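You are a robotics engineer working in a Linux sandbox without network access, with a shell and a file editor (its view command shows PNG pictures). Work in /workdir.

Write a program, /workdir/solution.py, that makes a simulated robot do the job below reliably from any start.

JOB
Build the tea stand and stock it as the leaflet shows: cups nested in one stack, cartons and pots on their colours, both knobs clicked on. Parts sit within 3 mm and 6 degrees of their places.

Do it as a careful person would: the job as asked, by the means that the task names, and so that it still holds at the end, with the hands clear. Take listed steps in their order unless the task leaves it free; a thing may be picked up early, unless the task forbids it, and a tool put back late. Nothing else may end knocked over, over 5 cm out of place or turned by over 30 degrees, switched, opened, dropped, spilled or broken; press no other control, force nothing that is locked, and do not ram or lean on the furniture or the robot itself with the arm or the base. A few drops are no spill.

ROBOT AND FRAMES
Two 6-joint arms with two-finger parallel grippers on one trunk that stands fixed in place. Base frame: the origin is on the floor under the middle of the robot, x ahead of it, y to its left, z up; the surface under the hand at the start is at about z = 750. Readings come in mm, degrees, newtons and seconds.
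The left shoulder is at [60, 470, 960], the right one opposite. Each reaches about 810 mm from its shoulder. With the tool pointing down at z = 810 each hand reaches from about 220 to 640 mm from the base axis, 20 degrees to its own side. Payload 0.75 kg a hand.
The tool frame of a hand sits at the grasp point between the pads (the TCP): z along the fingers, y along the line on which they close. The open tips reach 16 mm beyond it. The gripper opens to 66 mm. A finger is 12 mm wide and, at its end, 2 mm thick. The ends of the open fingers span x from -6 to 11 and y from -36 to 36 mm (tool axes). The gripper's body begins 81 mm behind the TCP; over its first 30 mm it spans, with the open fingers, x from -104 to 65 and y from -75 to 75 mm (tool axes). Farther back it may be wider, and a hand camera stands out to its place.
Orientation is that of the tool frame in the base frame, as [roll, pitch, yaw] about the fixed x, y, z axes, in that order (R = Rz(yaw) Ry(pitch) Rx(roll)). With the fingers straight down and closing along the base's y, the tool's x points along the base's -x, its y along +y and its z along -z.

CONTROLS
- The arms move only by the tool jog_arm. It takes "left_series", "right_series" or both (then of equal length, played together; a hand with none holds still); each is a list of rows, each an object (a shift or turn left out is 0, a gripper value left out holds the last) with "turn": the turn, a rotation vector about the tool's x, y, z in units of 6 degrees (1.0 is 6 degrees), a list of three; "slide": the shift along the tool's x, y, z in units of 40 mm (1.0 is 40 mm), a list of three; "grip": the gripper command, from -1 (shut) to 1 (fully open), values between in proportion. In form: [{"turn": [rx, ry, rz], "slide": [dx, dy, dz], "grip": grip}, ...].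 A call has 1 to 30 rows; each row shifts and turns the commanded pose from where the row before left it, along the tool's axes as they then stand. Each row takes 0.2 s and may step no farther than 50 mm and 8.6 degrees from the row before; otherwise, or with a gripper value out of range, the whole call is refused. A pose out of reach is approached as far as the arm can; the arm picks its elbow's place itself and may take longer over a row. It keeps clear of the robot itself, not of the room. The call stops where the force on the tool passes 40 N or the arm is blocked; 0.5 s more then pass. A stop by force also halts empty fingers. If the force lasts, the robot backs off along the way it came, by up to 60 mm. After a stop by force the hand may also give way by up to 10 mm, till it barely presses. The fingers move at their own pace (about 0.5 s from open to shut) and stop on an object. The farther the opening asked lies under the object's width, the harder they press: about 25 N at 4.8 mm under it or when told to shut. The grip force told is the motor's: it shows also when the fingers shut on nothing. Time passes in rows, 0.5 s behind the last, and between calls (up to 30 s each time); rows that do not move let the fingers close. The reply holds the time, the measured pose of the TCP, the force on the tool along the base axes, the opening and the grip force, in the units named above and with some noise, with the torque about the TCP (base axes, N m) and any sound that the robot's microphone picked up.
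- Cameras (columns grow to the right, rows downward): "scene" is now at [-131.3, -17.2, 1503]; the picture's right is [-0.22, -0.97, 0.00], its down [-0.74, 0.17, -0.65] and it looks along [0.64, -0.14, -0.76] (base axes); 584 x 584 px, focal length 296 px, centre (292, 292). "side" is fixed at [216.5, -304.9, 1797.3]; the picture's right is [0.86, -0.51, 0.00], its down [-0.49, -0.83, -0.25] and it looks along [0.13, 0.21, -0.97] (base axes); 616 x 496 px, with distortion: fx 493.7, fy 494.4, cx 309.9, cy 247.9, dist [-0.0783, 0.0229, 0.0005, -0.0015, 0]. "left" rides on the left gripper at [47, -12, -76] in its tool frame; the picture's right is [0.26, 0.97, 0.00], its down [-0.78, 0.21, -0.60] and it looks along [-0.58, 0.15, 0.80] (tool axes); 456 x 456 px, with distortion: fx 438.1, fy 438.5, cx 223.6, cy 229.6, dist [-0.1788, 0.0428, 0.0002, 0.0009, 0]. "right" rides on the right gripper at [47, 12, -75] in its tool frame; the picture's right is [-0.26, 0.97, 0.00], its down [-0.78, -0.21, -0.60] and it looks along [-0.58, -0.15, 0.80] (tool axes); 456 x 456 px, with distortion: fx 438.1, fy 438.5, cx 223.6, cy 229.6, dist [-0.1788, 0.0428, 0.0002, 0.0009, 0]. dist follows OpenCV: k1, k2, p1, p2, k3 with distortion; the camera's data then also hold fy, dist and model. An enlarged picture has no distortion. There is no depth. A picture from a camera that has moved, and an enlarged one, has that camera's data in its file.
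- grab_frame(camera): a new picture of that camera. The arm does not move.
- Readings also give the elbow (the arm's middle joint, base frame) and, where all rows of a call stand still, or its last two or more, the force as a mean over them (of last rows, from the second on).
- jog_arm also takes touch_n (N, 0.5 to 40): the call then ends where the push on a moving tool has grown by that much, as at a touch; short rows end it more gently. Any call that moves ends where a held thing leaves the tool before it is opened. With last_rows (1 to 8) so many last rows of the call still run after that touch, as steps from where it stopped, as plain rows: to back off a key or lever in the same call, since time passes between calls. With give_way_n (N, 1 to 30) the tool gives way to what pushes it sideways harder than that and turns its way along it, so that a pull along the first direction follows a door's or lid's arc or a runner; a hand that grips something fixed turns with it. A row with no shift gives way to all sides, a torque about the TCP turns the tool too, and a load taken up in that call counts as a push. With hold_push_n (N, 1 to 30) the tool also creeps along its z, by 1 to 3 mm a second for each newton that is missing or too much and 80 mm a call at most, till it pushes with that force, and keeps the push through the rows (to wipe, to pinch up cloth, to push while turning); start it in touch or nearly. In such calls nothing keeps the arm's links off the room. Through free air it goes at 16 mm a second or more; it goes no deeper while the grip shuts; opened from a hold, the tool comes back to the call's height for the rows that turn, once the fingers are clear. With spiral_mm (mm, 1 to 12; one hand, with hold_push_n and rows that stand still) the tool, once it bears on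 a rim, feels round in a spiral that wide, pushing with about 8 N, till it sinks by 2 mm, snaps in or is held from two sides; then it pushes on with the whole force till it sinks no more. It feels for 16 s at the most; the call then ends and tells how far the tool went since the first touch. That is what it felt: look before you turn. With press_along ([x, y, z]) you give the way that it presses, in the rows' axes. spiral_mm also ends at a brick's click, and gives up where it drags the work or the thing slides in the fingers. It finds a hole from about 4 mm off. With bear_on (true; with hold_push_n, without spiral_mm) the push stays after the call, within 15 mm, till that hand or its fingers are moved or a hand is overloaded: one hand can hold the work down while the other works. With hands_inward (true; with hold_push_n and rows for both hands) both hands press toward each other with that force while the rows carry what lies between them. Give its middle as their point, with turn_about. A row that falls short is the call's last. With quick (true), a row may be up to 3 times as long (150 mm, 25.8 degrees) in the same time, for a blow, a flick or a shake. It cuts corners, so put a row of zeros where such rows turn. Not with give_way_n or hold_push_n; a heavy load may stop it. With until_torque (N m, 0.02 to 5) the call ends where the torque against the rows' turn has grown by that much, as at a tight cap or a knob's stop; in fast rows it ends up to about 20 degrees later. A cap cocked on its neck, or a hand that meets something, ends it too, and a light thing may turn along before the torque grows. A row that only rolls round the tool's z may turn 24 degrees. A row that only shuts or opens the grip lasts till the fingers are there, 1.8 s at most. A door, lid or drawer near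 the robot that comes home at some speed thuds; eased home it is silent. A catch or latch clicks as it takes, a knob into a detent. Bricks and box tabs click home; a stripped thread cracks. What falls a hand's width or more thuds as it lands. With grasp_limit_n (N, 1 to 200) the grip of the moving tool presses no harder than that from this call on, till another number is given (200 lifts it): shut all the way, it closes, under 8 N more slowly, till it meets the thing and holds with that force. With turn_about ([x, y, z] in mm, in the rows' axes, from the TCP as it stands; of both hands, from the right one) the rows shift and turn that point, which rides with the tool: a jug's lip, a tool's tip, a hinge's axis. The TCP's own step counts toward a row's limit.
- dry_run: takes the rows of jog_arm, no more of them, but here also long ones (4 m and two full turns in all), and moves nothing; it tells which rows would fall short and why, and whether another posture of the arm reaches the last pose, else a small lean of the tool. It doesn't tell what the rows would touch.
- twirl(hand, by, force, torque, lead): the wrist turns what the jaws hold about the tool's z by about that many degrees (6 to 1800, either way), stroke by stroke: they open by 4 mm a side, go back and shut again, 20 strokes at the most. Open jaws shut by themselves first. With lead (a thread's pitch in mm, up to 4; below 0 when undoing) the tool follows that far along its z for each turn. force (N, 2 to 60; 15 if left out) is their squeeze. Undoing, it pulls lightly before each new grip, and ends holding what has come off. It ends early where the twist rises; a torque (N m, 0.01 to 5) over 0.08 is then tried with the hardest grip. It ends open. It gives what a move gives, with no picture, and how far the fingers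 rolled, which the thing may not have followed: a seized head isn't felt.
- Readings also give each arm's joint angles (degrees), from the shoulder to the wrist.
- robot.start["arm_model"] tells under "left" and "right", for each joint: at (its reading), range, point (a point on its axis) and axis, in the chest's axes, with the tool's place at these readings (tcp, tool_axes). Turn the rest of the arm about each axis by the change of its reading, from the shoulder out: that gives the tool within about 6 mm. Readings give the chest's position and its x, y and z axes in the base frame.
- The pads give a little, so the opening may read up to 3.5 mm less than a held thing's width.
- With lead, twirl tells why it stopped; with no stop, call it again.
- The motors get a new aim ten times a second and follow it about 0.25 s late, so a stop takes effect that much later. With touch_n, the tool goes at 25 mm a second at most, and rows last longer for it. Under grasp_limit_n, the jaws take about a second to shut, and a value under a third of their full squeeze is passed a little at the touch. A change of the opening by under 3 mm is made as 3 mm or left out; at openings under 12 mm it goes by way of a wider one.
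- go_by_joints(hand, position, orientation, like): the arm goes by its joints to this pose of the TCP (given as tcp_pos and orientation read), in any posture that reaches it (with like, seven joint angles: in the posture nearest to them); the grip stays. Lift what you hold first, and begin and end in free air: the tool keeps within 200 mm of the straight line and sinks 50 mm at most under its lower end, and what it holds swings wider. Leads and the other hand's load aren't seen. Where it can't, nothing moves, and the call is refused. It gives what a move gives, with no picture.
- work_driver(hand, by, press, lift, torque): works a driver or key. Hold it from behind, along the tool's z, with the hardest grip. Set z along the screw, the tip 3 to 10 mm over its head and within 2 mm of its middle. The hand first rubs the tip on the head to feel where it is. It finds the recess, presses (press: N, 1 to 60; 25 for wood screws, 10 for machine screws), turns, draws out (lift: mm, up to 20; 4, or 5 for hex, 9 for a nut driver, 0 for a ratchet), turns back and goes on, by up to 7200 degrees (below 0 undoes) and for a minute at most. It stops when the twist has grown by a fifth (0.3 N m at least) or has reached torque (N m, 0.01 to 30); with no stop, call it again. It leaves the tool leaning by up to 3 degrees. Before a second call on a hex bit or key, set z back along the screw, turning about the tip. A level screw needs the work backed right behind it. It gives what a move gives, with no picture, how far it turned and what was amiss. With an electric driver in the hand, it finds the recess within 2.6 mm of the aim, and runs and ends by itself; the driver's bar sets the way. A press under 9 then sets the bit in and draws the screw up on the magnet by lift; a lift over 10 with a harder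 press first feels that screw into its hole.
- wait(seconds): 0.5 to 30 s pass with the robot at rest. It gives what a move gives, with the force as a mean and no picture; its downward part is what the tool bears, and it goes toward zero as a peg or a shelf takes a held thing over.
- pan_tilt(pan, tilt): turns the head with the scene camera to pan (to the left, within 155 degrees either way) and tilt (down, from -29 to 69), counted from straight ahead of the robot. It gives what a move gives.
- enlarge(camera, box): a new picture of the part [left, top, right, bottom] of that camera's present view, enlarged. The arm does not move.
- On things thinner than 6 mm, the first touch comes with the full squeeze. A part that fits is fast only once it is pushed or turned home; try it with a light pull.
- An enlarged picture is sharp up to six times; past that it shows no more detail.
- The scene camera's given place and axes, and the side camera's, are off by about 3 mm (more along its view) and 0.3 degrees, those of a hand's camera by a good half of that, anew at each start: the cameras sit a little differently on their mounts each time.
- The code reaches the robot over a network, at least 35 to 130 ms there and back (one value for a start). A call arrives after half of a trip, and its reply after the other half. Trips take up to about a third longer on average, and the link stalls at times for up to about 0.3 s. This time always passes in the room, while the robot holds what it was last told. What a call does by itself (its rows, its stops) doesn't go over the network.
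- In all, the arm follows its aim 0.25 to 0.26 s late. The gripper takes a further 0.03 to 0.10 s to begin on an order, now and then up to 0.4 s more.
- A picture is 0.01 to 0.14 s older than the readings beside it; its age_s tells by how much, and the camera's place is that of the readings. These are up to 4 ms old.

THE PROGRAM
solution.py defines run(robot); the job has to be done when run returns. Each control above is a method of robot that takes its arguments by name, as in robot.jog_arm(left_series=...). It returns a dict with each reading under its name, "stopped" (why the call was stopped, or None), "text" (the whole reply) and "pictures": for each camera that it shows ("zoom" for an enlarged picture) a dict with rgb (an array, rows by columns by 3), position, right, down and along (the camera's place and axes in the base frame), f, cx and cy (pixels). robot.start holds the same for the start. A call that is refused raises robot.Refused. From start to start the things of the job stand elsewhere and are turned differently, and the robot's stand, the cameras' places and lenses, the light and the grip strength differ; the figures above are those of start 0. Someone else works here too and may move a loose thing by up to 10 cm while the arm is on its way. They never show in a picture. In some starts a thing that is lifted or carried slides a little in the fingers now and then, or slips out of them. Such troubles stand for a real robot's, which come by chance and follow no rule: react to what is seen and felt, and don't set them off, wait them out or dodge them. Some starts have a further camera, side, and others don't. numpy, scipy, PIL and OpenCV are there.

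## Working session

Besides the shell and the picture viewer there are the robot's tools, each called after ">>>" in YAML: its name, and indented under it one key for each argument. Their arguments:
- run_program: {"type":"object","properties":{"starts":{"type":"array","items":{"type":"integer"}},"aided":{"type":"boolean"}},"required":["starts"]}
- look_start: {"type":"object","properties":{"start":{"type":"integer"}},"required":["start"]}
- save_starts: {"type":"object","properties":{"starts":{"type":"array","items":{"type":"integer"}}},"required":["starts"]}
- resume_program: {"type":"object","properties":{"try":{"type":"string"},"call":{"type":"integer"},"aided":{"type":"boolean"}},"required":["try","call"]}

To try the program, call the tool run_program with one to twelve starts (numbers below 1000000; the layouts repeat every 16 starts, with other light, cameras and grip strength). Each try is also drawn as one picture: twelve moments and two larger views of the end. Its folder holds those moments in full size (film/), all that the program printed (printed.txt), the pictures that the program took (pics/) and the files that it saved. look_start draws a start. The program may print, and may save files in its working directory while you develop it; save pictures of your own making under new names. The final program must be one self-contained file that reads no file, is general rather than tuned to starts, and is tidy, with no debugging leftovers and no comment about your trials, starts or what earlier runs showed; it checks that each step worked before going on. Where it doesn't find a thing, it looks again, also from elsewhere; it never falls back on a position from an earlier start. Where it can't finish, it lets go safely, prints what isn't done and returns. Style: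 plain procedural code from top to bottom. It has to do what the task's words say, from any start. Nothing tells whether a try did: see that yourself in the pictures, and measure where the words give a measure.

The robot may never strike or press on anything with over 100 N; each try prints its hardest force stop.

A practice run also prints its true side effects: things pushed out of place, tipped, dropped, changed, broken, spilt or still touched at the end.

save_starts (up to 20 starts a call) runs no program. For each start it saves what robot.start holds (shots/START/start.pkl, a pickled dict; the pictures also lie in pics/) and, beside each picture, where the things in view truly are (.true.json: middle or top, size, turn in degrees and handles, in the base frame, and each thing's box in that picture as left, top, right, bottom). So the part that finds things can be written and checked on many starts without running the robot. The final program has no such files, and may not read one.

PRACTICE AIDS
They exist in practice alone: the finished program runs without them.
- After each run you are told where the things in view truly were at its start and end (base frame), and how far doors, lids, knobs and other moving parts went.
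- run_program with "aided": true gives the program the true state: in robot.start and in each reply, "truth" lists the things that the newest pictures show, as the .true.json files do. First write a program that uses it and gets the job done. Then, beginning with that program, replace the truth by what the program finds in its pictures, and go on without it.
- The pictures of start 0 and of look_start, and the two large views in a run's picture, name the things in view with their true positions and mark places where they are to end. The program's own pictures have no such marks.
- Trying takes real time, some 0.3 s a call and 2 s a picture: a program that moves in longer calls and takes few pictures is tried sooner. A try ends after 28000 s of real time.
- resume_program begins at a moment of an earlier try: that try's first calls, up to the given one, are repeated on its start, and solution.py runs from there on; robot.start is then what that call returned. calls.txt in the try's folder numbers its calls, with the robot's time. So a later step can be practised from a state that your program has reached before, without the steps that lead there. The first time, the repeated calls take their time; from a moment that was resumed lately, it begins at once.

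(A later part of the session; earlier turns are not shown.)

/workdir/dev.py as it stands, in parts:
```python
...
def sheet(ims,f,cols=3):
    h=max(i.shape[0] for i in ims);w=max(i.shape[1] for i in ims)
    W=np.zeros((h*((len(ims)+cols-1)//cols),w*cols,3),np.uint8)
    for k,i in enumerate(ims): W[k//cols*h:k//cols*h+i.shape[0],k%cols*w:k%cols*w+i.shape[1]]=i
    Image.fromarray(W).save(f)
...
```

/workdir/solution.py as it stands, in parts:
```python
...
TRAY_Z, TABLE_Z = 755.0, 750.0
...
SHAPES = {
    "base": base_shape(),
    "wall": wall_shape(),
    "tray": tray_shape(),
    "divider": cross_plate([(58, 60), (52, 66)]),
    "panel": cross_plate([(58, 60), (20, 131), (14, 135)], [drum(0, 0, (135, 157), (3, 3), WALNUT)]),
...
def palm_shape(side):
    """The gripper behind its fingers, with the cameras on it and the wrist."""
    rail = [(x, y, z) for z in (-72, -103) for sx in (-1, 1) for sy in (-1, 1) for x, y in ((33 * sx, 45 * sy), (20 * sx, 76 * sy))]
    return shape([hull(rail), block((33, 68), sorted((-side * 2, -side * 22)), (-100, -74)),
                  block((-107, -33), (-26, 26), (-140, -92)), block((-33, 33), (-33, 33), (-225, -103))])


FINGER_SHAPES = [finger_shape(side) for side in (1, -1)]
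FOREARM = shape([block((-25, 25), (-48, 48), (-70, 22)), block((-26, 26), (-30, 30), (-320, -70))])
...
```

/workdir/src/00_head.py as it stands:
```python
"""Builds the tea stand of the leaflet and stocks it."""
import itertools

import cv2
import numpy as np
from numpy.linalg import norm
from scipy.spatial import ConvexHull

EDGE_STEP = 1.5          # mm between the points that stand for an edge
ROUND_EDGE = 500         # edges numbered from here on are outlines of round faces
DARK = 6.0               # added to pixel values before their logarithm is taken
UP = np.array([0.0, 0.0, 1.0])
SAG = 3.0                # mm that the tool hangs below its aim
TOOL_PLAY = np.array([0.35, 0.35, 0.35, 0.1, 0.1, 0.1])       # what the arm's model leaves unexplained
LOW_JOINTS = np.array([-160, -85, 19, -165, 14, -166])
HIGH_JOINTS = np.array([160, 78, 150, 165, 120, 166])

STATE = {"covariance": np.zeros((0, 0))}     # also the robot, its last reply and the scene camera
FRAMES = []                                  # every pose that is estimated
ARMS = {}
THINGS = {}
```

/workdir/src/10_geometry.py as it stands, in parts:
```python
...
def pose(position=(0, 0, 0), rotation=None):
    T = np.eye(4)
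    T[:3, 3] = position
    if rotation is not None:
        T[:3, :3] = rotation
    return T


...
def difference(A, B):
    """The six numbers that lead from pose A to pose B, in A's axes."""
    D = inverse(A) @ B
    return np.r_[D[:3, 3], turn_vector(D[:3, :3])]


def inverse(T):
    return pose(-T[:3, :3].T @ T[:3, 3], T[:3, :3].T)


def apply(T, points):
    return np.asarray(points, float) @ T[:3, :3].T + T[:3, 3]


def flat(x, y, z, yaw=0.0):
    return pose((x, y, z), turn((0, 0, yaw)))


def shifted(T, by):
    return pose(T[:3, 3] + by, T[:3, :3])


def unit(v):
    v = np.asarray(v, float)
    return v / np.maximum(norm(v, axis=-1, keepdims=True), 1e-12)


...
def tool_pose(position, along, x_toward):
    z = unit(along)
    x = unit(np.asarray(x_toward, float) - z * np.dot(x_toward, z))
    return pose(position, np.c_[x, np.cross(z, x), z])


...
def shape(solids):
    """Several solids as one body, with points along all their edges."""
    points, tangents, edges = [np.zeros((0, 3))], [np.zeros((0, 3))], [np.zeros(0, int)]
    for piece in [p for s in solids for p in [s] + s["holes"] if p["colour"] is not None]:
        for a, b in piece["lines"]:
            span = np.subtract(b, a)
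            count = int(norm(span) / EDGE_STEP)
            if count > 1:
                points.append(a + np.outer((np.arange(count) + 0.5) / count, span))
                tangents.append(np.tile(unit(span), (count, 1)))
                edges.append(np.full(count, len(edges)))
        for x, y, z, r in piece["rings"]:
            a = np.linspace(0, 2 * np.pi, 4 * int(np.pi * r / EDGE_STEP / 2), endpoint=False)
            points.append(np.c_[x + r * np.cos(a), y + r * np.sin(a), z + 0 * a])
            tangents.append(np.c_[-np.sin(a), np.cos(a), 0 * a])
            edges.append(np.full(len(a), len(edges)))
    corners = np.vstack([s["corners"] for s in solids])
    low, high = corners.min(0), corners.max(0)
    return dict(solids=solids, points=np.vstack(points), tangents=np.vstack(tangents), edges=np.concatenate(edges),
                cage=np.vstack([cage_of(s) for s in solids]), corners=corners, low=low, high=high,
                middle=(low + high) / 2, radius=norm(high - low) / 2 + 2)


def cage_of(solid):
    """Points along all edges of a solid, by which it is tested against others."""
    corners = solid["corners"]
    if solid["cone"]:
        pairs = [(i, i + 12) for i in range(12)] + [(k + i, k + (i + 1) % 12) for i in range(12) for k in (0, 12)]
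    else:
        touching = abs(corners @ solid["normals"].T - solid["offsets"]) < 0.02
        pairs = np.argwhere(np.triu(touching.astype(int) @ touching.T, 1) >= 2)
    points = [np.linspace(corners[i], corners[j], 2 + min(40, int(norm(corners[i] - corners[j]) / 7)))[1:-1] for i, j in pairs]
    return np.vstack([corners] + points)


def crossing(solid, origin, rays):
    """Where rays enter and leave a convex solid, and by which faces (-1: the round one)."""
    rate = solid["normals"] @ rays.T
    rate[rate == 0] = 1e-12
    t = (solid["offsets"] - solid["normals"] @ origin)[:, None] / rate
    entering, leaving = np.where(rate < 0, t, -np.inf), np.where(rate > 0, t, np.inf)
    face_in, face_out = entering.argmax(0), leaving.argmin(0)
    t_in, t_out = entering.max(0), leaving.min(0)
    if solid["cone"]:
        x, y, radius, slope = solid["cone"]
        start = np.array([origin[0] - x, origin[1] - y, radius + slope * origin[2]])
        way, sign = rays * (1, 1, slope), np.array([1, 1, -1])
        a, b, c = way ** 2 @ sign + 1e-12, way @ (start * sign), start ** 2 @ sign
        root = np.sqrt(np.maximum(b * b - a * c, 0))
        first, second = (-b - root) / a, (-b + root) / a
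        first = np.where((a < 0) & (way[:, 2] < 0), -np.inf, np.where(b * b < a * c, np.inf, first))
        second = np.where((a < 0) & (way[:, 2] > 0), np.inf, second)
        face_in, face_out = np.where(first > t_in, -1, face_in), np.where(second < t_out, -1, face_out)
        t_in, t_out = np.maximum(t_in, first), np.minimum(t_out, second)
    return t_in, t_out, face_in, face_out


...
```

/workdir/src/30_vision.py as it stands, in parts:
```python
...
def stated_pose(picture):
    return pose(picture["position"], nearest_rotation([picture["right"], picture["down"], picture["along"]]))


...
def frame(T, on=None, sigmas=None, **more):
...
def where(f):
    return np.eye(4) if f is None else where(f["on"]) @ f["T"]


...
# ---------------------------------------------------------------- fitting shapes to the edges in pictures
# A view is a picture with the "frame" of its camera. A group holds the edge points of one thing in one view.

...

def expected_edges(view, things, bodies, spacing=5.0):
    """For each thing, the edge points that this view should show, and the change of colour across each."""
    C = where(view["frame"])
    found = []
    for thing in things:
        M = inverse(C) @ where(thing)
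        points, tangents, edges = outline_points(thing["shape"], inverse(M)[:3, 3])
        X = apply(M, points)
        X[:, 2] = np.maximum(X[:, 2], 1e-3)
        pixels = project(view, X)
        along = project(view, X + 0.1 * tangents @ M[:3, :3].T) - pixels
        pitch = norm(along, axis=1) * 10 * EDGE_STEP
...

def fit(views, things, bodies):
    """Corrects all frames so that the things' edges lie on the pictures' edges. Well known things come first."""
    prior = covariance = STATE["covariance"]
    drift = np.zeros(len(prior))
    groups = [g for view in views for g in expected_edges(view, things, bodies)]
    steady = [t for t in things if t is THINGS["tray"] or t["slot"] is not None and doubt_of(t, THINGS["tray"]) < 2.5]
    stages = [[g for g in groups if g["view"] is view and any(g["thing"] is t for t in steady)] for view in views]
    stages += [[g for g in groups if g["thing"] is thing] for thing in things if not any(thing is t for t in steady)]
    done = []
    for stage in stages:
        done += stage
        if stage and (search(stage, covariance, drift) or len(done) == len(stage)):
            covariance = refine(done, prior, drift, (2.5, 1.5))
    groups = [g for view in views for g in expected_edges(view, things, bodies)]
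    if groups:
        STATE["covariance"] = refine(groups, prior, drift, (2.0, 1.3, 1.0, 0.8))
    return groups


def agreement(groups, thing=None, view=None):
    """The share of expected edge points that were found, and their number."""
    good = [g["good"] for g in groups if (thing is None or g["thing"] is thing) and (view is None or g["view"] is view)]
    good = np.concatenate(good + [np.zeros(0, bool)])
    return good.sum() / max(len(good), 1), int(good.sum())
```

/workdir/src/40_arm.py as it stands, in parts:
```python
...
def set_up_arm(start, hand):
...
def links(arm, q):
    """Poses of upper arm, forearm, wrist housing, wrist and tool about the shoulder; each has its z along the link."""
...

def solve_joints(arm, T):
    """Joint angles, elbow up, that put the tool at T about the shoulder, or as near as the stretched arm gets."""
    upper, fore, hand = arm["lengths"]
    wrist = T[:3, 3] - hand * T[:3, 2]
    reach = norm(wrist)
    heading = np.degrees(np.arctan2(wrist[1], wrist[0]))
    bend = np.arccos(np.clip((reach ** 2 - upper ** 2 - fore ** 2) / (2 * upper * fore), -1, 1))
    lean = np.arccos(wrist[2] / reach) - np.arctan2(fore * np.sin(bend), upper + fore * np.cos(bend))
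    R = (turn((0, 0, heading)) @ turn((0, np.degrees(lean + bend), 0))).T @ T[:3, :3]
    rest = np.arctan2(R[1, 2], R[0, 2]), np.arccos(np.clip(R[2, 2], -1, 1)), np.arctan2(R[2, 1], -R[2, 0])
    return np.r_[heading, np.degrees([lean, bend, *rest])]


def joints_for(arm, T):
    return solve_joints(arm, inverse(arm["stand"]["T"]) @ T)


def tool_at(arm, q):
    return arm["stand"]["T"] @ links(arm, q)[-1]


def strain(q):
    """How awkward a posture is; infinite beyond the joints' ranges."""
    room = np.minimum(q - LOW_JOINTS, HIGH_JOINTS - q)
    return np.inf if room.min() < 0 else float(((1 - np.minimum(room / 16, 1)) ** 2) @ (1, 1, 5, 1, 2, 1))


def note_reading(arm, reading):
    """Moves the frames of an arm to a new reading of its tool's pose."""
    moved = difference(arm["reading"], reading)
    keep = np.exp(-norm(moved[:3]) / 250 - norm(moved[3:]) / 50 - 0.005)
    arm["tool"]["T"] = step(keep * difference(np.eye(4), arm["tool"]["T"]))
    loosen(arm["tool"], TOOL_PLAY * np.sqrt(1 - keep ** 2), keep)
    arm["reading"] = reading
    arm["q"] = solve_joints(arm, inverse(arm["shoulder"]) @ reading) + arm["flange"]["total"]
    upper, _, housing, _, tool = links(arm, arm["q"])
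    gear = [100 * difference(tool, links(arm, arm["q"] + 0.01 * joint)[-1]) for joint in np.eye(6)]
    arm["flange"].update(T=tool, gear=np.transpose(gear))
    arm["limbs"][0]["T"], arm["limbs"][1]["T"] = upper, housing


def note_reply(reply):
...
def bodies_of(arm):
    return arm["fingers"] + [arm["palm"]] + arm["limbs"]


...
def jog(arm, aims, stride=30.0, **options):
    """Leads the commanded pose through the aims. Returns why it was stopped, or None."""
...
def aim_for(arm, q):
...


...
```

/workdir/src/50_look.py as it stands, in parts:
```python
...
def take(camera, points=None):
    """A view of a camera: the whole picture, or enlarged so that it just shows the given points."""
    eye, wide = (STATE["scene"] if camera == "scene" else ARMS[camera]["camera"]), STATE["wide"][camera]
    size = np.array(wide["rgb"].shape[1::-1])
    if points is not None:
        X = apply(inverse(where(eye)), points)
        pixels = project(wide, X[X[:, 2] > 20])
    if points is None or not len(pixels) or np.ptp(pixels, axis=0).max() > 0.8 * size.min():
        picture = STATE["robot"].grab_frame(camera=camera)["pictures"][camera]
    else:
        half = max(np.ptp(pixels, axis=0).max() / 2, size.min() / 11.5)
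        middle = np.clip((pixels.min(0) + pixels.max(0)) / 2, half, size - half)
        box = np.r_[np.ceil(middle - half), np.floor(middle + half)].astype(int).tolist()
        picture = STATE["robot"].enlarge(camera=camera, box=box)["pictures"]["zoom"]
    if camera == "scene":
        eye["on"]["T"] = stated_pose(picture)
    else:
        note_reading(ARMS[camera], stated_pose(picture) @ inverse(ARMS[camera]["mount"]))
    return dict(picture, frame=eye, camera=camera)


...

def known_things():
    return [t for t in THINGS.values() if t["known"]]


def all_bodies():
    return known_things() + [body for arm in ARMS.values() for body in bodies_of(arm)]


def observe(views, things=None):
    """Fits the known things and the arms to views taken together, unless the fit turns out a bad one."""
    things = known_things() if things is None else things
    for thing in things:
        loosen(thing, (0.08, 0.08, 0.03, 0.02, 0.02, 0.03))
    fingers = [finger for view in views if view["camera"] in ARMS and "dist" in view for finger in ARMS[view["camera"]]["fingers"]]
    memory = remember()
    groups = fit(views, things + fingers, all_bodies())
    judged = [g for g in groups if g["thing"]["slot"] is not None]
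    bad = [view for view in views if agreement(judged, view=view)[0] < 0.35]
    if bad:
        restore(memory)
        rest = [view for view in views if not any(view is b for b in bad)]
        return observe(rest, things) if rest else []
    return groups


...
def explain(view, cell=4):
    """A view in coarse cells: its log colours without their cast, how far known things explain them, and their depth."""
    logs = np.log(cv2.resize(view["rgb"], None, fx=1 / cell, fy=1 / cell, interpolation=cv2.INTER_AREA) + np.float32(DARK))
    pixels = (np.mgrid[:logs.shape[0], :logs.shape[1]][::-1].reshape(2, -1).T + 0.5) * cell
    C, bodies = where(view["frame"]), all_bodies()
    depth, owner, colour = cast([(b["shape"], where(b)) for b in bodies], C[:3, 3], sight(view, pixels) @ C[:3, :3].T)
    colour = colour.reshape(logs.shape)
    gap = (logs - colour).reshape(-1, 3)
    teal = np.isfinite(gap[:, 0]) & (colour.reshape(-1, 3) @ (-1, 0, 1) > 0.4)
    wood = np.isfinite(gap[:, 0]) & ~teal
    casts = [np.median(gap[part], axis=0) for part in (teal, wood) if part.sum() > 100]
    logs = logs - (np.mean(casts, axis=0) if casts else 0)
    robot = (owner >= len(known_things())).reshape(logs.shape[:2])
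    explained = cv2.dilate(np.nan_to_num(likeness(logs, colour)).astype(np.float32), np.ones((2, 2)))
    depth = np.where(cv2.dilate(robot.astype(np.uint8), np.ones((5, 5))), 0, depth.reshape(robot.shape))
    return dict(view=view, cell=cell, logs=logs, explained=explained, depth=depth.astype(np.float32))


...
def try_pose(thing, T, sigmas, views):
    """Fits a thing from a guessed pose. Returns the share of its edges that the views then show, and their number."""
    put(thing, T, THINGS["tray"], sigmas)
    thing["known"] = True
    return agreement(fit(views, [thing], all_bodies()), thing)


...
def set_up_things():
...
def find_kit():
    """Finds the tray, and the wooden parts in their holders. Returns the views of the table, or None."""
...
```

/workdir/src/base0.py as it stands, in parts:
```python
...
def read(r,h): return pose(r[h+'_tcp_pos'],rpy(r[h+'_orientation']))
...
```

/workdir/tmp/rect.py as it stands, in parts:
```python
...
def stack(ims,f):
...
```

View /workdir/tmp/a.png

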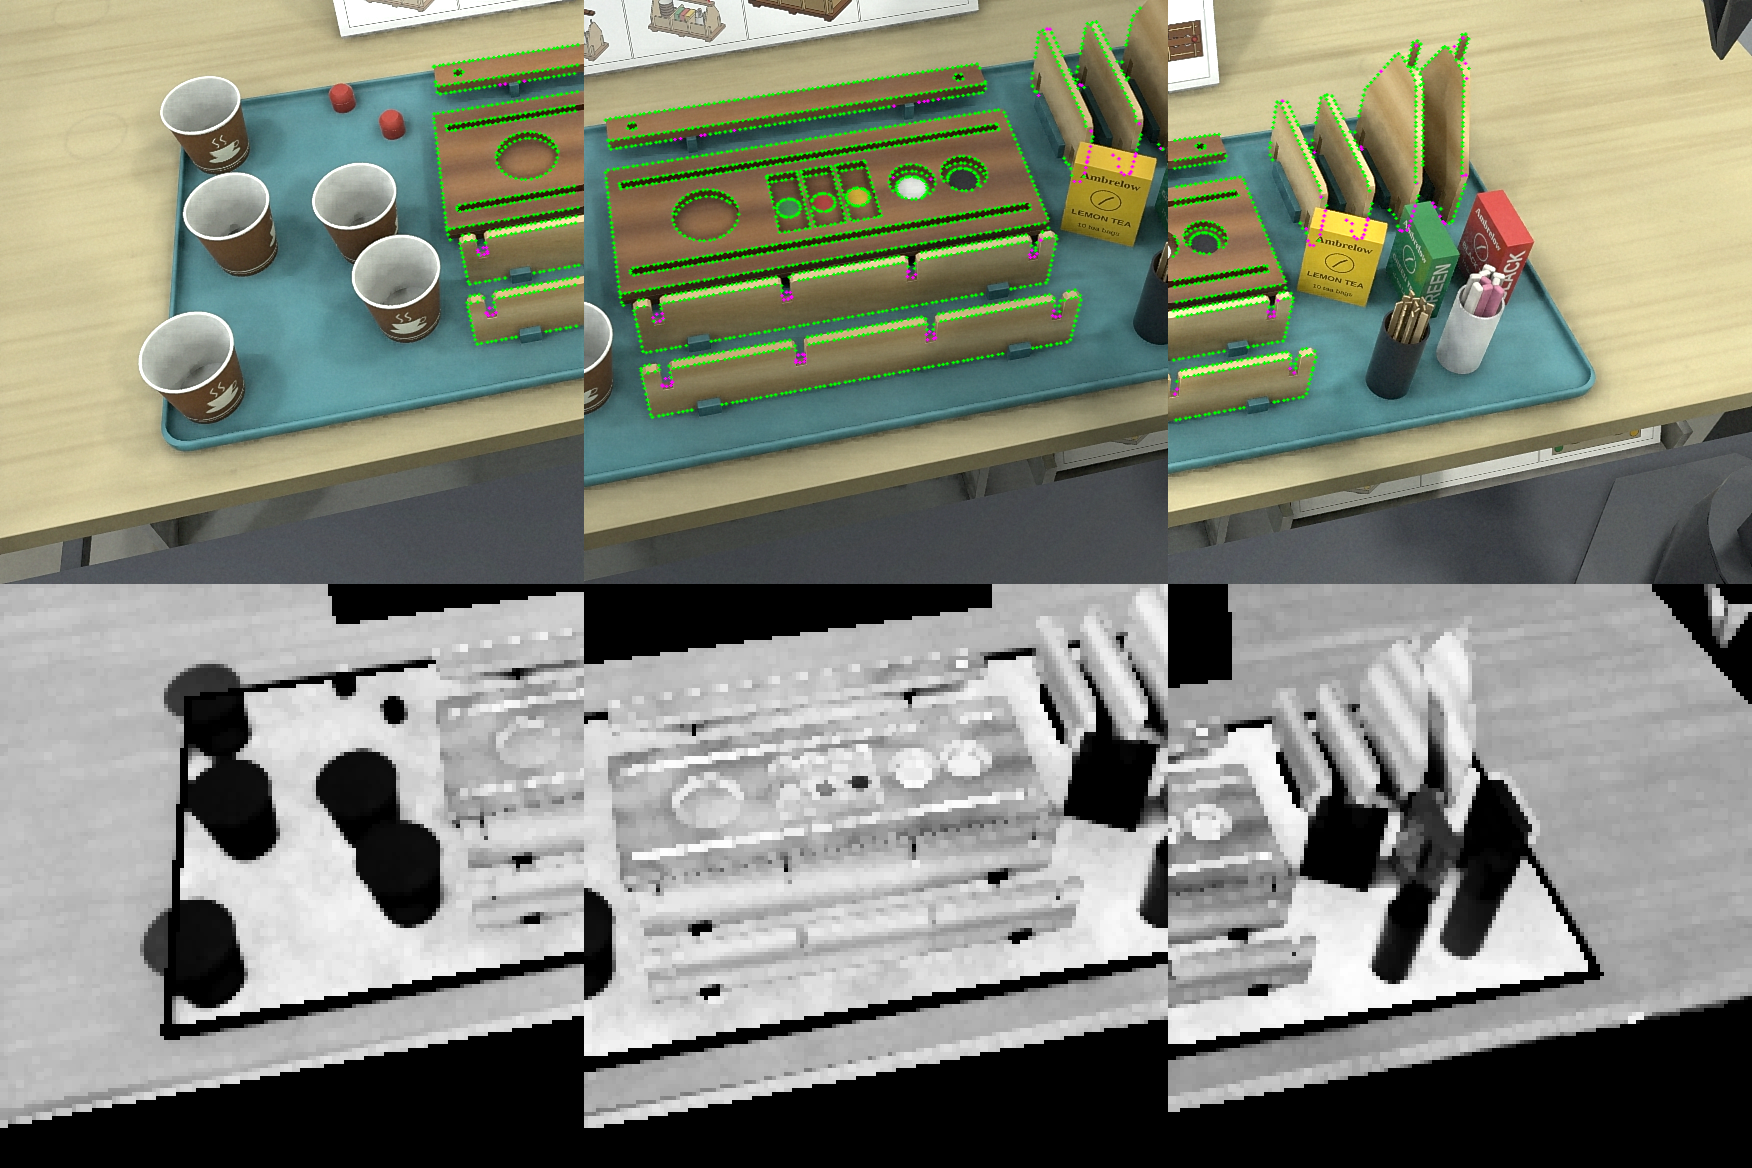

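```bash
cd /workdir && python - <<'E'
s=open('src/30_vision.py').read()
s=s.replace('''def expected_edges(view, things, bodies, spacing=5.0):
    """For each thing, the edge points that this view should show, and the change of colour across each."""
    C = where(view["frame"])
''','''def known_things():
    return [t for t in THINGS.values() if t["known"]]


def expected_edges(view, things, spacing=5.0):
    """For each thing, the edge points that this view should show, and the change of colour across each."""
    C, bodies = where(view["frame"]), known_things() + view["robot"]
''')
s=s.replace('expected_edges(view, things, bodies)','expected_edges(view, things)').replace('def fit(views, things, bodies):','def fit(views, things):')
s=s.replace('''# A view is a picture with the "frame" of its camera. A group holds the edge points of one thing in one view.''','''# A view is a picture with the "frame" of its camera and the bodies of the "robot" at that time.
# A group holds the edge points of one thing in one view.''')
open('src/30_vision.py','w').write(s)

s=open('src/40_arm.py').read()
a=s.index('def solve_joints'); b=s.index('def joints_for')
s=s[:a]+'''def solve_joints(arm, T):
    """Joint angles, elbow up, that put the tool at poses about the shoulder, or as near as the stretched arm gets."""
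    upper, fore, hand = arm["lengths"]
    x, y, z = np.moveaxis(T[..., :3, 3] - hand * T[..., :3, 2], -1, 0)
    reach, heading = np.sqrt(x * x + y * y + z * z), np.arctan2(y, x)
    bend = np.arccos(np.clip((reach ** 2 - upper ** 2 - fore ** 2) / (2 * upper * fore), -1, 1))
    lean = np.arccos(z / reach) - np.arctan2(fore * np.sin(bend), upper + fore * np.cos(bend))
    along = np.stack([np.sin(lean + bend) * np.cos(heading), np.sin(lean + bend) * np.sin(heading), np.cos(lean + bend)], -1)
    level = np.stack([-np.sin(heading), np.cos(heading), 0 * heading], -1)
    R = np.stack([np.cross(level, along), level, along], -2) @ T[..., :3, :3]
    wrist = np.arctan2(R[..., 1, 2], R[..., 0, 2]), np.arccos(np.clip(R[..., 2, 2], -1, 1)), np.arctan2(R[..., 2, 1], -R[..., 2, 0])
    return np.degrees(np.stack([heading, lean, bend, *wrist], -1))


'''+s[b:]
a=s.index('def strain'); b=s.index('def note_reading')
s=s[:a]+'''def strain(arm, q):
    """How awkward postures are; infinite beyond the joints' ranges."""
    reading = q - arm["flange"]["total"]
    room = np.minimum(reading - LOW_JOINTS, HIGH_JOINTS - reading)
    return np.where(room.min(-1) < 0, np.inf, (1 - np.minimum(room / 16, 1)) ** 2 @ (1, 1, 3, 1, 2, 1))


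'''+s[b:]
open('src/40_arm.py','w').write(s)

s=open('src/10_geometry.py').read()
s=s.replace('''    return dict(solids=solids, points=np.vstack(points), tangents=np.vstack(tangents), edges=np.concatenate(edges),
                cage=np.vstack([cage_of(s) for s in solids]), corners=corners, low=low, high=high,
                middle=(low + high) / 2, radius=norm(high - low) / 2 + 2)
''','''    return dict(solids=solids, points=np.vstack(points), tangents=np.vstack(tangents), edges=np.concatenate(edges),
                corners=corners, low=low, high=high, middle=(low + high) / 2, radius=norm(high - low) / 2 + 2)
''')
a=s.index('def cage_of'); b=s.index('def crossing')
s=s[:a]+s[b:]
s+='''
def skin(body, pitch=6.0):
    """Points all over the surface of a body, by which it is tested against others."""
    if "skin" not in body:
        points = []
        for solid in body["solids"]:
            for a, b, c in solid["corners"][ConvexHull(solid["corners"]).simplices]:
                count = int(max(norm(b - a), norm(c - a), norm(c - b)) / (0.6 * pitch)) + 1
                u, v = np.array(np.triu_indices(count + 1)) / count
                points.append(a + np.outer(u, b - a) + np.outer(1 - v, c - a))
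        points = np.vstack(points)
        first = np.unique(np.round(points / pitch), axis=0, return_index=True)[1]
        body["skin"] = np.vstack([body["corners"], points[first]])
    return body["skin"]

'''
open('src/10_geometry.py','w').write(s)

s=open('src/50_look.py').read()
s=s.replace('''    return dict(picture, frame=eye, camera=camera)
''','''    return dict(picture, frame=eye, camera=camera, robot=[body for arm in ARMS.values() for body in bodies_of(arm)])


def frozen(view):
    """A view that stays of use after the robot has moved on."""
    tray = THINGS["tray"]
    return dict(view, frame=frame(inverse(where(tray)) @ where(view["frame"]), tray),
                robot=[frame(where(body), shape=body["shape"]) for body in view["robot"]])
''')
a=s.index('def known_things'); b=s.index('def observe')
s=s[:a]+s[b:]
s=s.replace('fit(views, things + fingers, all_bodies())','fit(views, things + fingers)').replace('fit(views, [thing], all_bodies())','fit(views, [thing])')
s=s.replace('C, bodies = where(view["frame"]), all_bodies()','C, bodies = where(view["frame"]), known_things() + view["robot"]')
open('src/50_look.py','w').write(s)
E
cat > src/45_path.py <<'E'
# ---------------------------------------------------------------- room to move
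# A relief holds the height of all that stands on the table, once for each margin by which that is widened.

def relief(without=None, floor=TABLE_Z):
    heights = np.full(RELIEF_CELLS, floor, np.float32)
    for thing in known_things():
        if thing is without or any(thing is arm["held"] for arm in ARMS.values()):
            continue
        T = where(thing)
        for solid in thing["shape"]["solids"]:
            corners = apply(T, solid["corners"])
            cells = (corners[:, :2] - RELIEF_CORNER) / RELIEF_PITCH
            low, high = (np.clip(np.round(c), 0, RELIEF_CELLS).astype(int) for c in (cells.min(0) - 1, cells.max(0) + 2))
            if (high <= low).any():
                continue
            inside = np.zeros(high - low, np.uint8)
            cv2.fillConvexPoly(inside, cv2.convexHull(np.round(16 * (cells - low)[:, ::-1]).astype(np.int32)), 1, shift=4)
            x, y = np.ogrid[low[0]:high[0], low[1]:high[1]]
            x, y = x * RELIEF_PITCH + RELIEF_CORNER[0] - T[0, 3], y * RELIEF_PITCH + RELIEF_CORNER[1] - T[1, 3]
            top = np.full(inside.shape, corners[:, 2].max())
            for normal, offset in zip(solid["normals"] @ T[:3, :3].T, solid["offsets"]):
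                if normal[2] > 0.3:
                    top = np.minimum(top, T[2, 3] + (offset - normal[0] * x - normal[1] * y) / normal[2])
            patch = heights[low[0]:high[0], low[1]:high[1]]
            np.maximum(patch, top * inside, out=patch, casting="unsafe")
    sizes = [2 * round(margin / RELIEF_PITCH) + 1 for margin in MARGINS]
    return np.dstack([cv2.dilate(heights, cv2.getStructuringElement(cv2.MORPH_ELLIPSE, (size, size))) for size in sizes])


def height_over(land, points):
    """For each margin, how far the lowest of the points is above the relief."""
    cells = np.clip(((points[:, :2] - RELIEF_CORNER) / RELIEF_PITCH + 0.5).astype(int), 0, np.subtract(RELIEF_CELLS, 1))
    return (points[:, 2:] - land[cells[:, 0], cells[:, 1]]).min(0)


def room(land, points):
    """The gap that the points keep to all things, here and on the way straight up, as far as the largest margin."""
    return np.minimum(height_over(land, points), MARGINS).max()


def finger_points(opening):
    return np.vstack([skin(body) + (0, side * opening / 2, 0) for body, side in zip(FINGER_SHAPES, (1, -1))])


def arm_points(arm, q):
    """Points of the palm and the forearm in a posture."""
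    _, _, housing, _, tool = (arm["stand"]["T"] @ link for link in links(arm, q))
    return np.vstack([apply(tool, skin(arm["palm"]["shape"], 7)), apply(housing, skin(FOREARM, 14))])


def carried_points(arm):
    """Points of the fingers and of what they hold, in the tool's axes."""
    held = arm["held"]
    load = [apply(inverse(where(arm["tool"])) @ where(held), skin(held["shape"]))] if held else []
    return np.vstack([finger_points(arm["opening"])] + load)


def raised(arm, q, height):
    """The posture with the tool that much higher, and drawn toward the shoulder if it would be out of reach."""
    T = shifted(links(arm, q)[-1], height * UP)
    upper, fore, hand = arm["lengths"]
    wrist = T[:3, 3] - hand * T[:3, 2]
    reach_squared = upper ** 2 + fore ** 2 + 2 * upper * fore * np.cos(np.radians(min(q[2], LOW_JOINTS[2] + 6)))
    T[:2, 3] -= wrist[:2] * max(0, 1 - np.sqrt(max(reach_squared - wrist[2] ** 2, 1)) / norm(wrist[:2]))
    return solve_joints(arm, T)


def postures_between(a, b):
    count = int(np.ceil(max(abs(b - a) @ (0.5, 0.5, 0.3, 0.2, 0.2, 0.15), 1)))
    return list(np.linspace(a, b, count + 1)[1:])


def route(arm, goal, land):
    """Three legs of postures, up, across and down, that lead to the goal with the most room."""
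    carried, start, found = carried_points(arm), arm["q"], []
    for height, extra in itertools.product((0, 30, 60, 100, 150, 200), (0, 80)):
        level = max(tool_at(arm, q)[2, 3] for q in (start, goal)) + height
        first, last = (raised(arm, q, min(level - tool_at(arm, q)[2, 3], 2 * height)) for q in (start, goal))
        first, last = (q if np.isfinite(strain(arm, q)) else end for q, end in ((first, start), (last, goal)))
        middle = raised(arm, (first + last) / 2, extra)
        if not np.isfinite(strain(arm, middle)):
            middle = (first + last) / 2
        legs = [postures_between(start, first), postures_between(first, middle) + postures_between(middle, last),
                postures_between(last, goal)]
        gaps = [[height_over(land, np.vstack([arm_points(arm, q), apply(tool_at(arm, q), carried)])) for q in leg[::2]]
                for leg in legs]
        lack = max(SAFE_HEIGHT - min(gap[-1] for gap in gaps[1]), 0) + 10 * max(-min(gap[0] for gap in gaps[0] + gaps[2]), 0)
        found.append((lack, legs))
        if lack == 0:
            break
    return min(found, key=lambda item: item[0])[1]


def travel(arm, goal):
    """Takes the tool over all things to a true pose. Returns whether it got there."""
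    q, land = joints_for(arm, goal), relief(floor=STATE["floor"])
    for _ in range(3):
        for leg in route(arm, q, land):
            aims = [shifted(aim_for(arm, posture), SAG * UP) for posture in leg]
            if norm(difference(arm["aim"], aims[-1])) > 4 and jog(arm, aims[(len(aims) - 1) % 3::3], 36):
                break
        miss = difference(where(arm["tool"]), goal)
        if norm(miss[:3]) < 20 and norm(miss[3:]) < 6:
            return True
        arm["aim"] = shifted(arm["reading"], SAG * UP)
    return False


def viewpoint(arm, eye, target):
    """An easy pose of the tool that has its camera at or near the eye, looking at the target."""
    land, found = relief(floor=STATE["floor"]), []
    homeward = unit((arm["stand"]["T"][:3, 3] - eye) * (1, 1, 0))
    for pull, roll in itertools.product(range(0, 250, 40), range(0, 360, 15)):
        position = eye + pull * homeward
        T = tool_pose(position, target - position, (0.1, 1, 0)) @ flat(0, 0, 0, roll) @ inverse(arm["camera"]["T"])
        q = joints_for(arm, T)
        found.append((strain(arm, q) + pull / 100 + (q[3] / 150) ** 2 + (q[5] / 150) ** 2, T, q))
    for cost, T, q in sorted(found, key=lambda item: item[0]):
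        points = np.vstack([arm_points(arm, q), apply(T, carried_points(arm))])
        if np.isfinite(cost) and height_over(land, points)[-1] > SAFE_HEIGHT:
            return T
    return None


E
python - <<'E'
s=open('/workdir/src/00_head.py').read()
s=s.replace('''
STATE = {''','''RELIEF_CORNER, RELIEF_PITCH, RELIEF_CELLS = np.array([100.0, -800.0]), 1.5, (600, 1068)
MARGINS = np.array([1.5, 4.5, 9.0, 18.0])
SAFE_HEIGHT = 25.0       # mm that the hand and its load keep above all things on their way

STATE = {''')
open('/workdir/src/00_head.py','w').write(s)
E
cat > src/e5.py <<'E'
import pickle,time
def draw(view,groups,s=1.0):
    im=view['rgb'].astype(float); gain=230/np.percentile(im,98)
    im=cv2.resize((255*np.clip(im*gain/255,0,1)**.85).astype(np.uint8),None,fx=s,fy=s,interpolation=cv2.INTER_CUBIC)
    for g in groups:
        if g['view'] is view:
            for p,ok in zip(g['pixels'],g['good']):
                cv2.circle(im,tuple(np.round((p*s-.5)*16).astype(int).tolist()),18,(0,255,0) if ok else (255,0,255),-1,cv2.LINE_AA,4)
    return im
def run(robot):
    np.set_printoptions(precision=1,suppress=True,linewidth=170)
    log=open('log.txt','w')
    STATE['robot']=robot; start=robot.start
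    for h in ('left','right'): set_up_arm(start,h)
    note_reply(start)
    STATE['wide']=start['pictures']; STATE['floor']=TRAY_Z+160
    STATE['scene']=frame(np.eye(4),frame(stated_pose(start['pictures']['scene'])),(3,3,5,.3,.3,.3))
    set_up_things()
    for arm in ARMS.values():
        travel(arm,tool_pose([300,arm['side']*520,1080],[0,0,-1],[-1,0,0]))
    views=[frozen(v) for v in find_kit()]
    tray=where(THINGS['tray']); n=0
    for arm in ARMS.values():
        s=-arm['side']
        for eye,target in (((250,-120,400),(80,0,20)),((100,-260,350),(40,-50,20)),((330,-60,420),(240,-40,0)),((470,-150,330),(60,0,40))):
            T=viewpoint(arm,apply(tray,np.multiply(eye,(s,1,1))),apply(tray,np.multiply(target,(s,1,1))))
            ok=travel(arm,T)
            v=take(arm['name']); before=where(arm['tool']); t=time.process_time()
            G=observe([v])
            print(arm['name'],ok,arm['q'].round(),'miss',difference(T,before),'corr',difference(before,where(arm['tool'])),np.round(agreement(G),2),round(time.process_time()-t,1),file=log,flush=True)
            cv2.imwrite('v%d.png'%n,draw(v,G)[...,::-1]); n+=1
            if G: views.append(frozen(v))
        print(arm['flange']['total'],arm['stand']['total'],arm['camera']['total'],file=log)
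    for v in views: v.pop('smooth',0); v.pop('gradients',0)
    del STATE['robot']
    pickle.dump((STATE,FRAMES,ARMS,THINGS,views),open('log.pkl','wb'))
    print(round(time.process_time()))
E
cat src/[0-9]*.py src/e5.py > solution.py; python -c "
exec(open('solution.py').read())
import time
for b,p in ((FINGER_SHAPES[0],6),(palm_shape(1),7),(FOREARM,14),(SHAPES['wall'],6),(SHAPES['cup'],6)):
    t=time.time();print(len(skin(b,p)),time.time()-t)"
```

```text
338 0.008727312088012695
1905 0.03360247611999512
503 0.013685941696166992
617 0.0505368709564209
514 0.015216588973999023
```

>>> run_program:
  starts: [0,12]

```text
start 0: the program ran to its end; ended at 56 s after 27 calls; force stops 0; side effects: none; picture: runs/017_start0/film.png
truly, at the start (base frame, mm): stand base middle [467.0, -141.0, 768.0], turned -91.0 degrees; long wall middle [374.0, -139.0, 783.0], turned -91.0 degrees; long wall middle [321.0, -139.0, 783.0], turned -91.0 degrees; short divider middle [515.0, -347.0, 788.0], turned -91.0 degrees; short divider middle [514.0, -387.0, 788.0], turned -91.0 degrees; tall end panel middle [514.0, -427.0, 833.0], turned -91.0 degrees; tall end panel middle [513.0, -467.0, 833.0], turned -91.0 degrees; top rail middle [570.0, -142.0, 776.0], turned -91.0 degrees; small tea cup middle [321.0, 199.0, 786.0], turned -145.0 degrees; small tea cup middle [441.0, 175.0, 786.0], turned -91.0 degrees; small tea cup middle [548.0, 196.0, 786.0], turned 22.0 degrees; small tea cup middle [355.0, 57.0, 786.0], turned 1.0 degrees; small tea cup middle [429.0, 82.0, 786.0], turned -91.0 degrees; tea carton middle [392.0, -405.0, 794.0], turned -91.0 degrees; tea carton middle [391.0, -465.0, 794.0], turned -91.0 degrees; tea carton middle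 [410.0, -345.0, 794.0], turned 149.0 degrees
truly, at the end (base frame, mm): stand base middle [467.0, -141.0, 768.0], turned -91.0 degrees; long wall middle [374.0, -139.0, 783.0], turned -91.0 degrees; long wall middle [321.0, -139.0, 783.0], turned -91.0 degrees; short divider middle [515.0, -347.0, 788.0], turned -91.0 degrees; short divider middle [514.0, -387.0, 788.0], turned -91.0 degrees; tall end panel middle [514.0, -427.0, 833.0], turned -91.0 degrees; tall end panel middle [513.0, -467.0, 833.0], turned -91.0 degrees; top rail middle [570.0, -142.0, 776.0], turned -91.0 degrees; small tea cup middle [321.0, 199.0, 786.0], turned -145.0 degrees; small tea cup middle [441.0, 175.0, 786.0], turned -91.0 degrees; small tea cup middle [548.0, 196.0, 786.0], turned 22.0 degrees; small tea cup middle [355.0, 57.0, 786.0], turned 1.0 degrees; small tea cup middle [429.0, 82.0, 786.0], turned -91.0 degrees; tea carton middle [392.0, -405.0, 794.0], turned -91.0 degrees; tea carton middle [391.0, -465.0, 794.0], turned -91.0 degrees; tea carton middle [410.0, -345.0, 794.0], turned 149.0 degrees
9

start 12: the program ran to its end; ended at 53 s after 27 calls; force stops 0; side effects: none; picture: runs/017_start12/film.png
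truly, at the start (base frame, mm): stand base middle [533.0, -56.0, 768.0], turned 91.0 degrees; long wall middle [441.0, -40.0, 783.0], turned -90.0 degrees; long wall middle [388.0, -40.0, 783.0], turned -90.0 degrees; short divider middle [585.0, -245.0, 788.0], turned -90.0 degrees; short divider middle [585.0, -285.0, 788.0], turned -90.0 degrees; tall end panel middle [585.0, -325.0, 833.0], turned -90.0 degrees; tall end panel middle [585.0, -365.0, 833.0], turned -90.0 degrees; top rail middle [637.0, -40.0, 776.0], turned -90.0 degrees; small tea cup middle [383.0, 273.0, 786.0], turned 52.0 degrees; small tea cup middle [519.0, 282.0, 786.0], turned -166.0 degrees; small tea cup middle [618.0, 263.0, 786.0], turned -81.0 degrees; small tea cup middle [389.0, 174.0, 786.0], turned 5.0 degrees; small tea cup middle [481.0, 162.0, 786.0], turned 16.0 degrees; tea carton middle [326.0, -68.0, 789.0], turned -5.0 degrees; tea carton middle [469.0, -301.0, 794.0], turned -118.0 degrees; tea carton middle [463.0, -245.0, 794.0], turned -90.0 degrees
truly, at the end (base frame, mm): stand base middle [533.0, -56.0, 768.0], turned 91.0 degrees; long wall middle [441.0, -40.0, 783.0], turned -90.0 degrees; long wall middle [388.0, -40.0, 783.0], turned -90.0 degrees; short divider middle [585.0, -245.0, 788.0], turned -90.0 degrees; short divider middle [585.0, -285.0, 788.0], turned -90.0 degrees; tall end panel middle [585.0, -325.0, 833.0], turned -90.0 degrees; tall end panel middle [585.0, -365.0, 833.0], turned -90.0 degrees; top rail middle [637.0, -40.0, 776.0], turned -90.0 degrees; small tea cup middle [383.0, 273.0, 786.0], turned 52.0 degrees; small tea cup middle [519.0, 282.0, 786.0], turned -166.0 degrees; small tea cup middle [618.0, 263.0, 786.0],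 turned -81.0 degrees; small tea cup middle [389.0, 174.0, 786.0], turned 5.0 degrees; small tea cup middle [481.0, 162.0, 786.0], turned 16.0 degrees; tea carton middle [326.0, -68.0, 789.0], turned -5.0 degrees; tea carton middle [469.0, -301.0, 794.0], turned -118.0 degrees; tea carton middle [463.0, -245.0, 794.0], turned -90.0 degrees
9
```

```bash
cd /workdir && cat runs/017_start0/log.txt runs/017_start12/log.txt; python - <<'E'
exec(open('/workdir/dev.py').read())
sheet([np.array(Image.open('runs/017_start12/v%d.png'%i)) for i in range(8)],'tmp/a.png',4)
E
```

```text
left True [-39.  41.  38. -33. 100. -28.] miss [ 0.7  0.3 -3.5 -0.  -0.2  0.3] corr [ 0.1 -1.5  1.   0.2  0.2  0.8] [  1. 817.] 0.6
left True [-66.  48.  31. -10.  91. -55.] miss [ 0.  -1.4 -4.6 -0.3  0.2  0.5] corr [ 0.1  0.   1.7  0.   0.1 -0. ] [   1. 1155.] 0.4
left True [-24.  38.  47. -44. 104. -52.] miss [-3.9 -0.3  1.6 -0.   0.6 -0.7] corr [ 0.1  0.  -0.3  0.1  0.   0.1] [  0.9 443. ] 0.2
left True [-15.  13.  92. -41.  87.  41.] miss [-1.7 -3.3 -0.1  1.2 -0.  -0. ] corr [ 0.2  1.   0.2  0.1 -0.1 -0.1] [  0.9 563. ] 0.3
[-0.1  0.3 -0.1 -0.6 -0.1  0.6] [ 0.7  0.8 -1.2  0.  -0.3  0. ] [-1.5  0.5  1.   0.   0.1 -0.1]
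right True [  2.  13.  80.  33. 105.  -1.] miss [ 0.3 -0.9 -3.9 -0.1  0.1 -0.1] corr [-1.3  0.4  1.1 -0.5 -1.5  2.2] [  1. 900.] 0.5
right True [ 59.   9.  89. -12.  93.   7.] miss [-1.8 -0.3 -0.7  0.1  0.3 -0.1] corr [ 0.1 -2.2 -1.3 -0.5 -0.2  0.1] [   0.9 1201. ] 0.3
right True [-19.  15.  80.  45. 104.  48.] miss [ 0.5 -0.9 -1.   0.1  0.6 -0.1] corr [ 1.  -0.1  0.  -0.   0.  -0. ] [  0.9 756. ] 0.3
right True [-29.  11.  90.  21. 102. -89.] miss [-1.9 -2.1  0.4 -0.9 -0.8  0. ] corr [ 0.3 -1.2 -0.6  0.1 -0.   0.1] [  0.9 638. ] 0.3
[-0.4 -0.7  0.1  0.5 -1.1  2.2] [-3.1  1.1 -1.4  0.1  0.5 -0. ] [ 0.8  2.4 -1.2 -0.1 -0.1  0.1]
left True [-26.  40.  40. -33. 107. -16.] miss [ 1.4  0.1 -4.8  0.3  0.  -0.1] corr [-0.4 -1.8  2.3 -0.2 -0.1 -4.4] [  1. 798.] 0.6
left True [-59.  44.  37.   1. 104. -22.] miss [ 0.7  1.8 -4.2  0.1 -0.2  0.2] corr [ 0.1  0.4 -0.1  0.2  0.  -0.1] [   0.9 1253. ] 0.4
left True [ -9.  38.  47. -46. 106. -53.] miss [-5.4 -1.1  0.7  0.1  0.7 -0.3] corr [-0.7  0.2 -0.1  0.   0.1  0.1] [  1. 547.] 0.3
left True [  6.  26.  82. -49. 104.  33.] miss [-1.4  2.1  0.1  1.1  0.3 -0.6] corr [-0.5 -0.6 -0.5  0.1  0.1 -0. ] [  0.9 547. ] 0.4
[-0.   0.1 -0.2  0.   0.  -4.4] [-1.2 -1.8 -0.7  0.1  0.1  0. ] [-0.7 -0.2 -0.  -0.1  0.1 -0.1]
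right True [ 14.  30.  58.  36. 103.  13.] miss [ 0.8 -0.4 -4.1 -0.1 -0.1 -0. ] corr [-2.1  0.8  2.7  0.3 -2.1 -1.3] [  1. 879.] 0.5
right True [ 57.  32.  57. -12. 101.   4.] miss [ 2.2 -0.6 -3.2 -0.1  0.2  0.2] corr [ 0.9  0.5  2.5  0.1  0.3 -0.2] [   0.9 1195. ] 0.3
right True [ -2.  33.  58.  46. 104.  52.] miss [-3.7  0.2  2.9  0.   0.8  0.1] corr [ 0.1  0.1  0.2 -0.  -0.2  0.1] [  0.9 777. ] 0.3
right True [-12.  24.  78.  33. 104. -60.] miss [-3.3 -1.7  0.7 -1.  -0.2  0.3] corr [ 0.9  0.8  0.6 -0.2  0.   0. ] [  0.9 605. ] 0.3
[ 0.1 -0.1  0.7 -0.4 -2.3 -1.5] [-4.3 -0.2 -0.1 -0.3 -0.3  0. ] [-1.4 -1.1 -3.  -0.   0.1  0.1]
```

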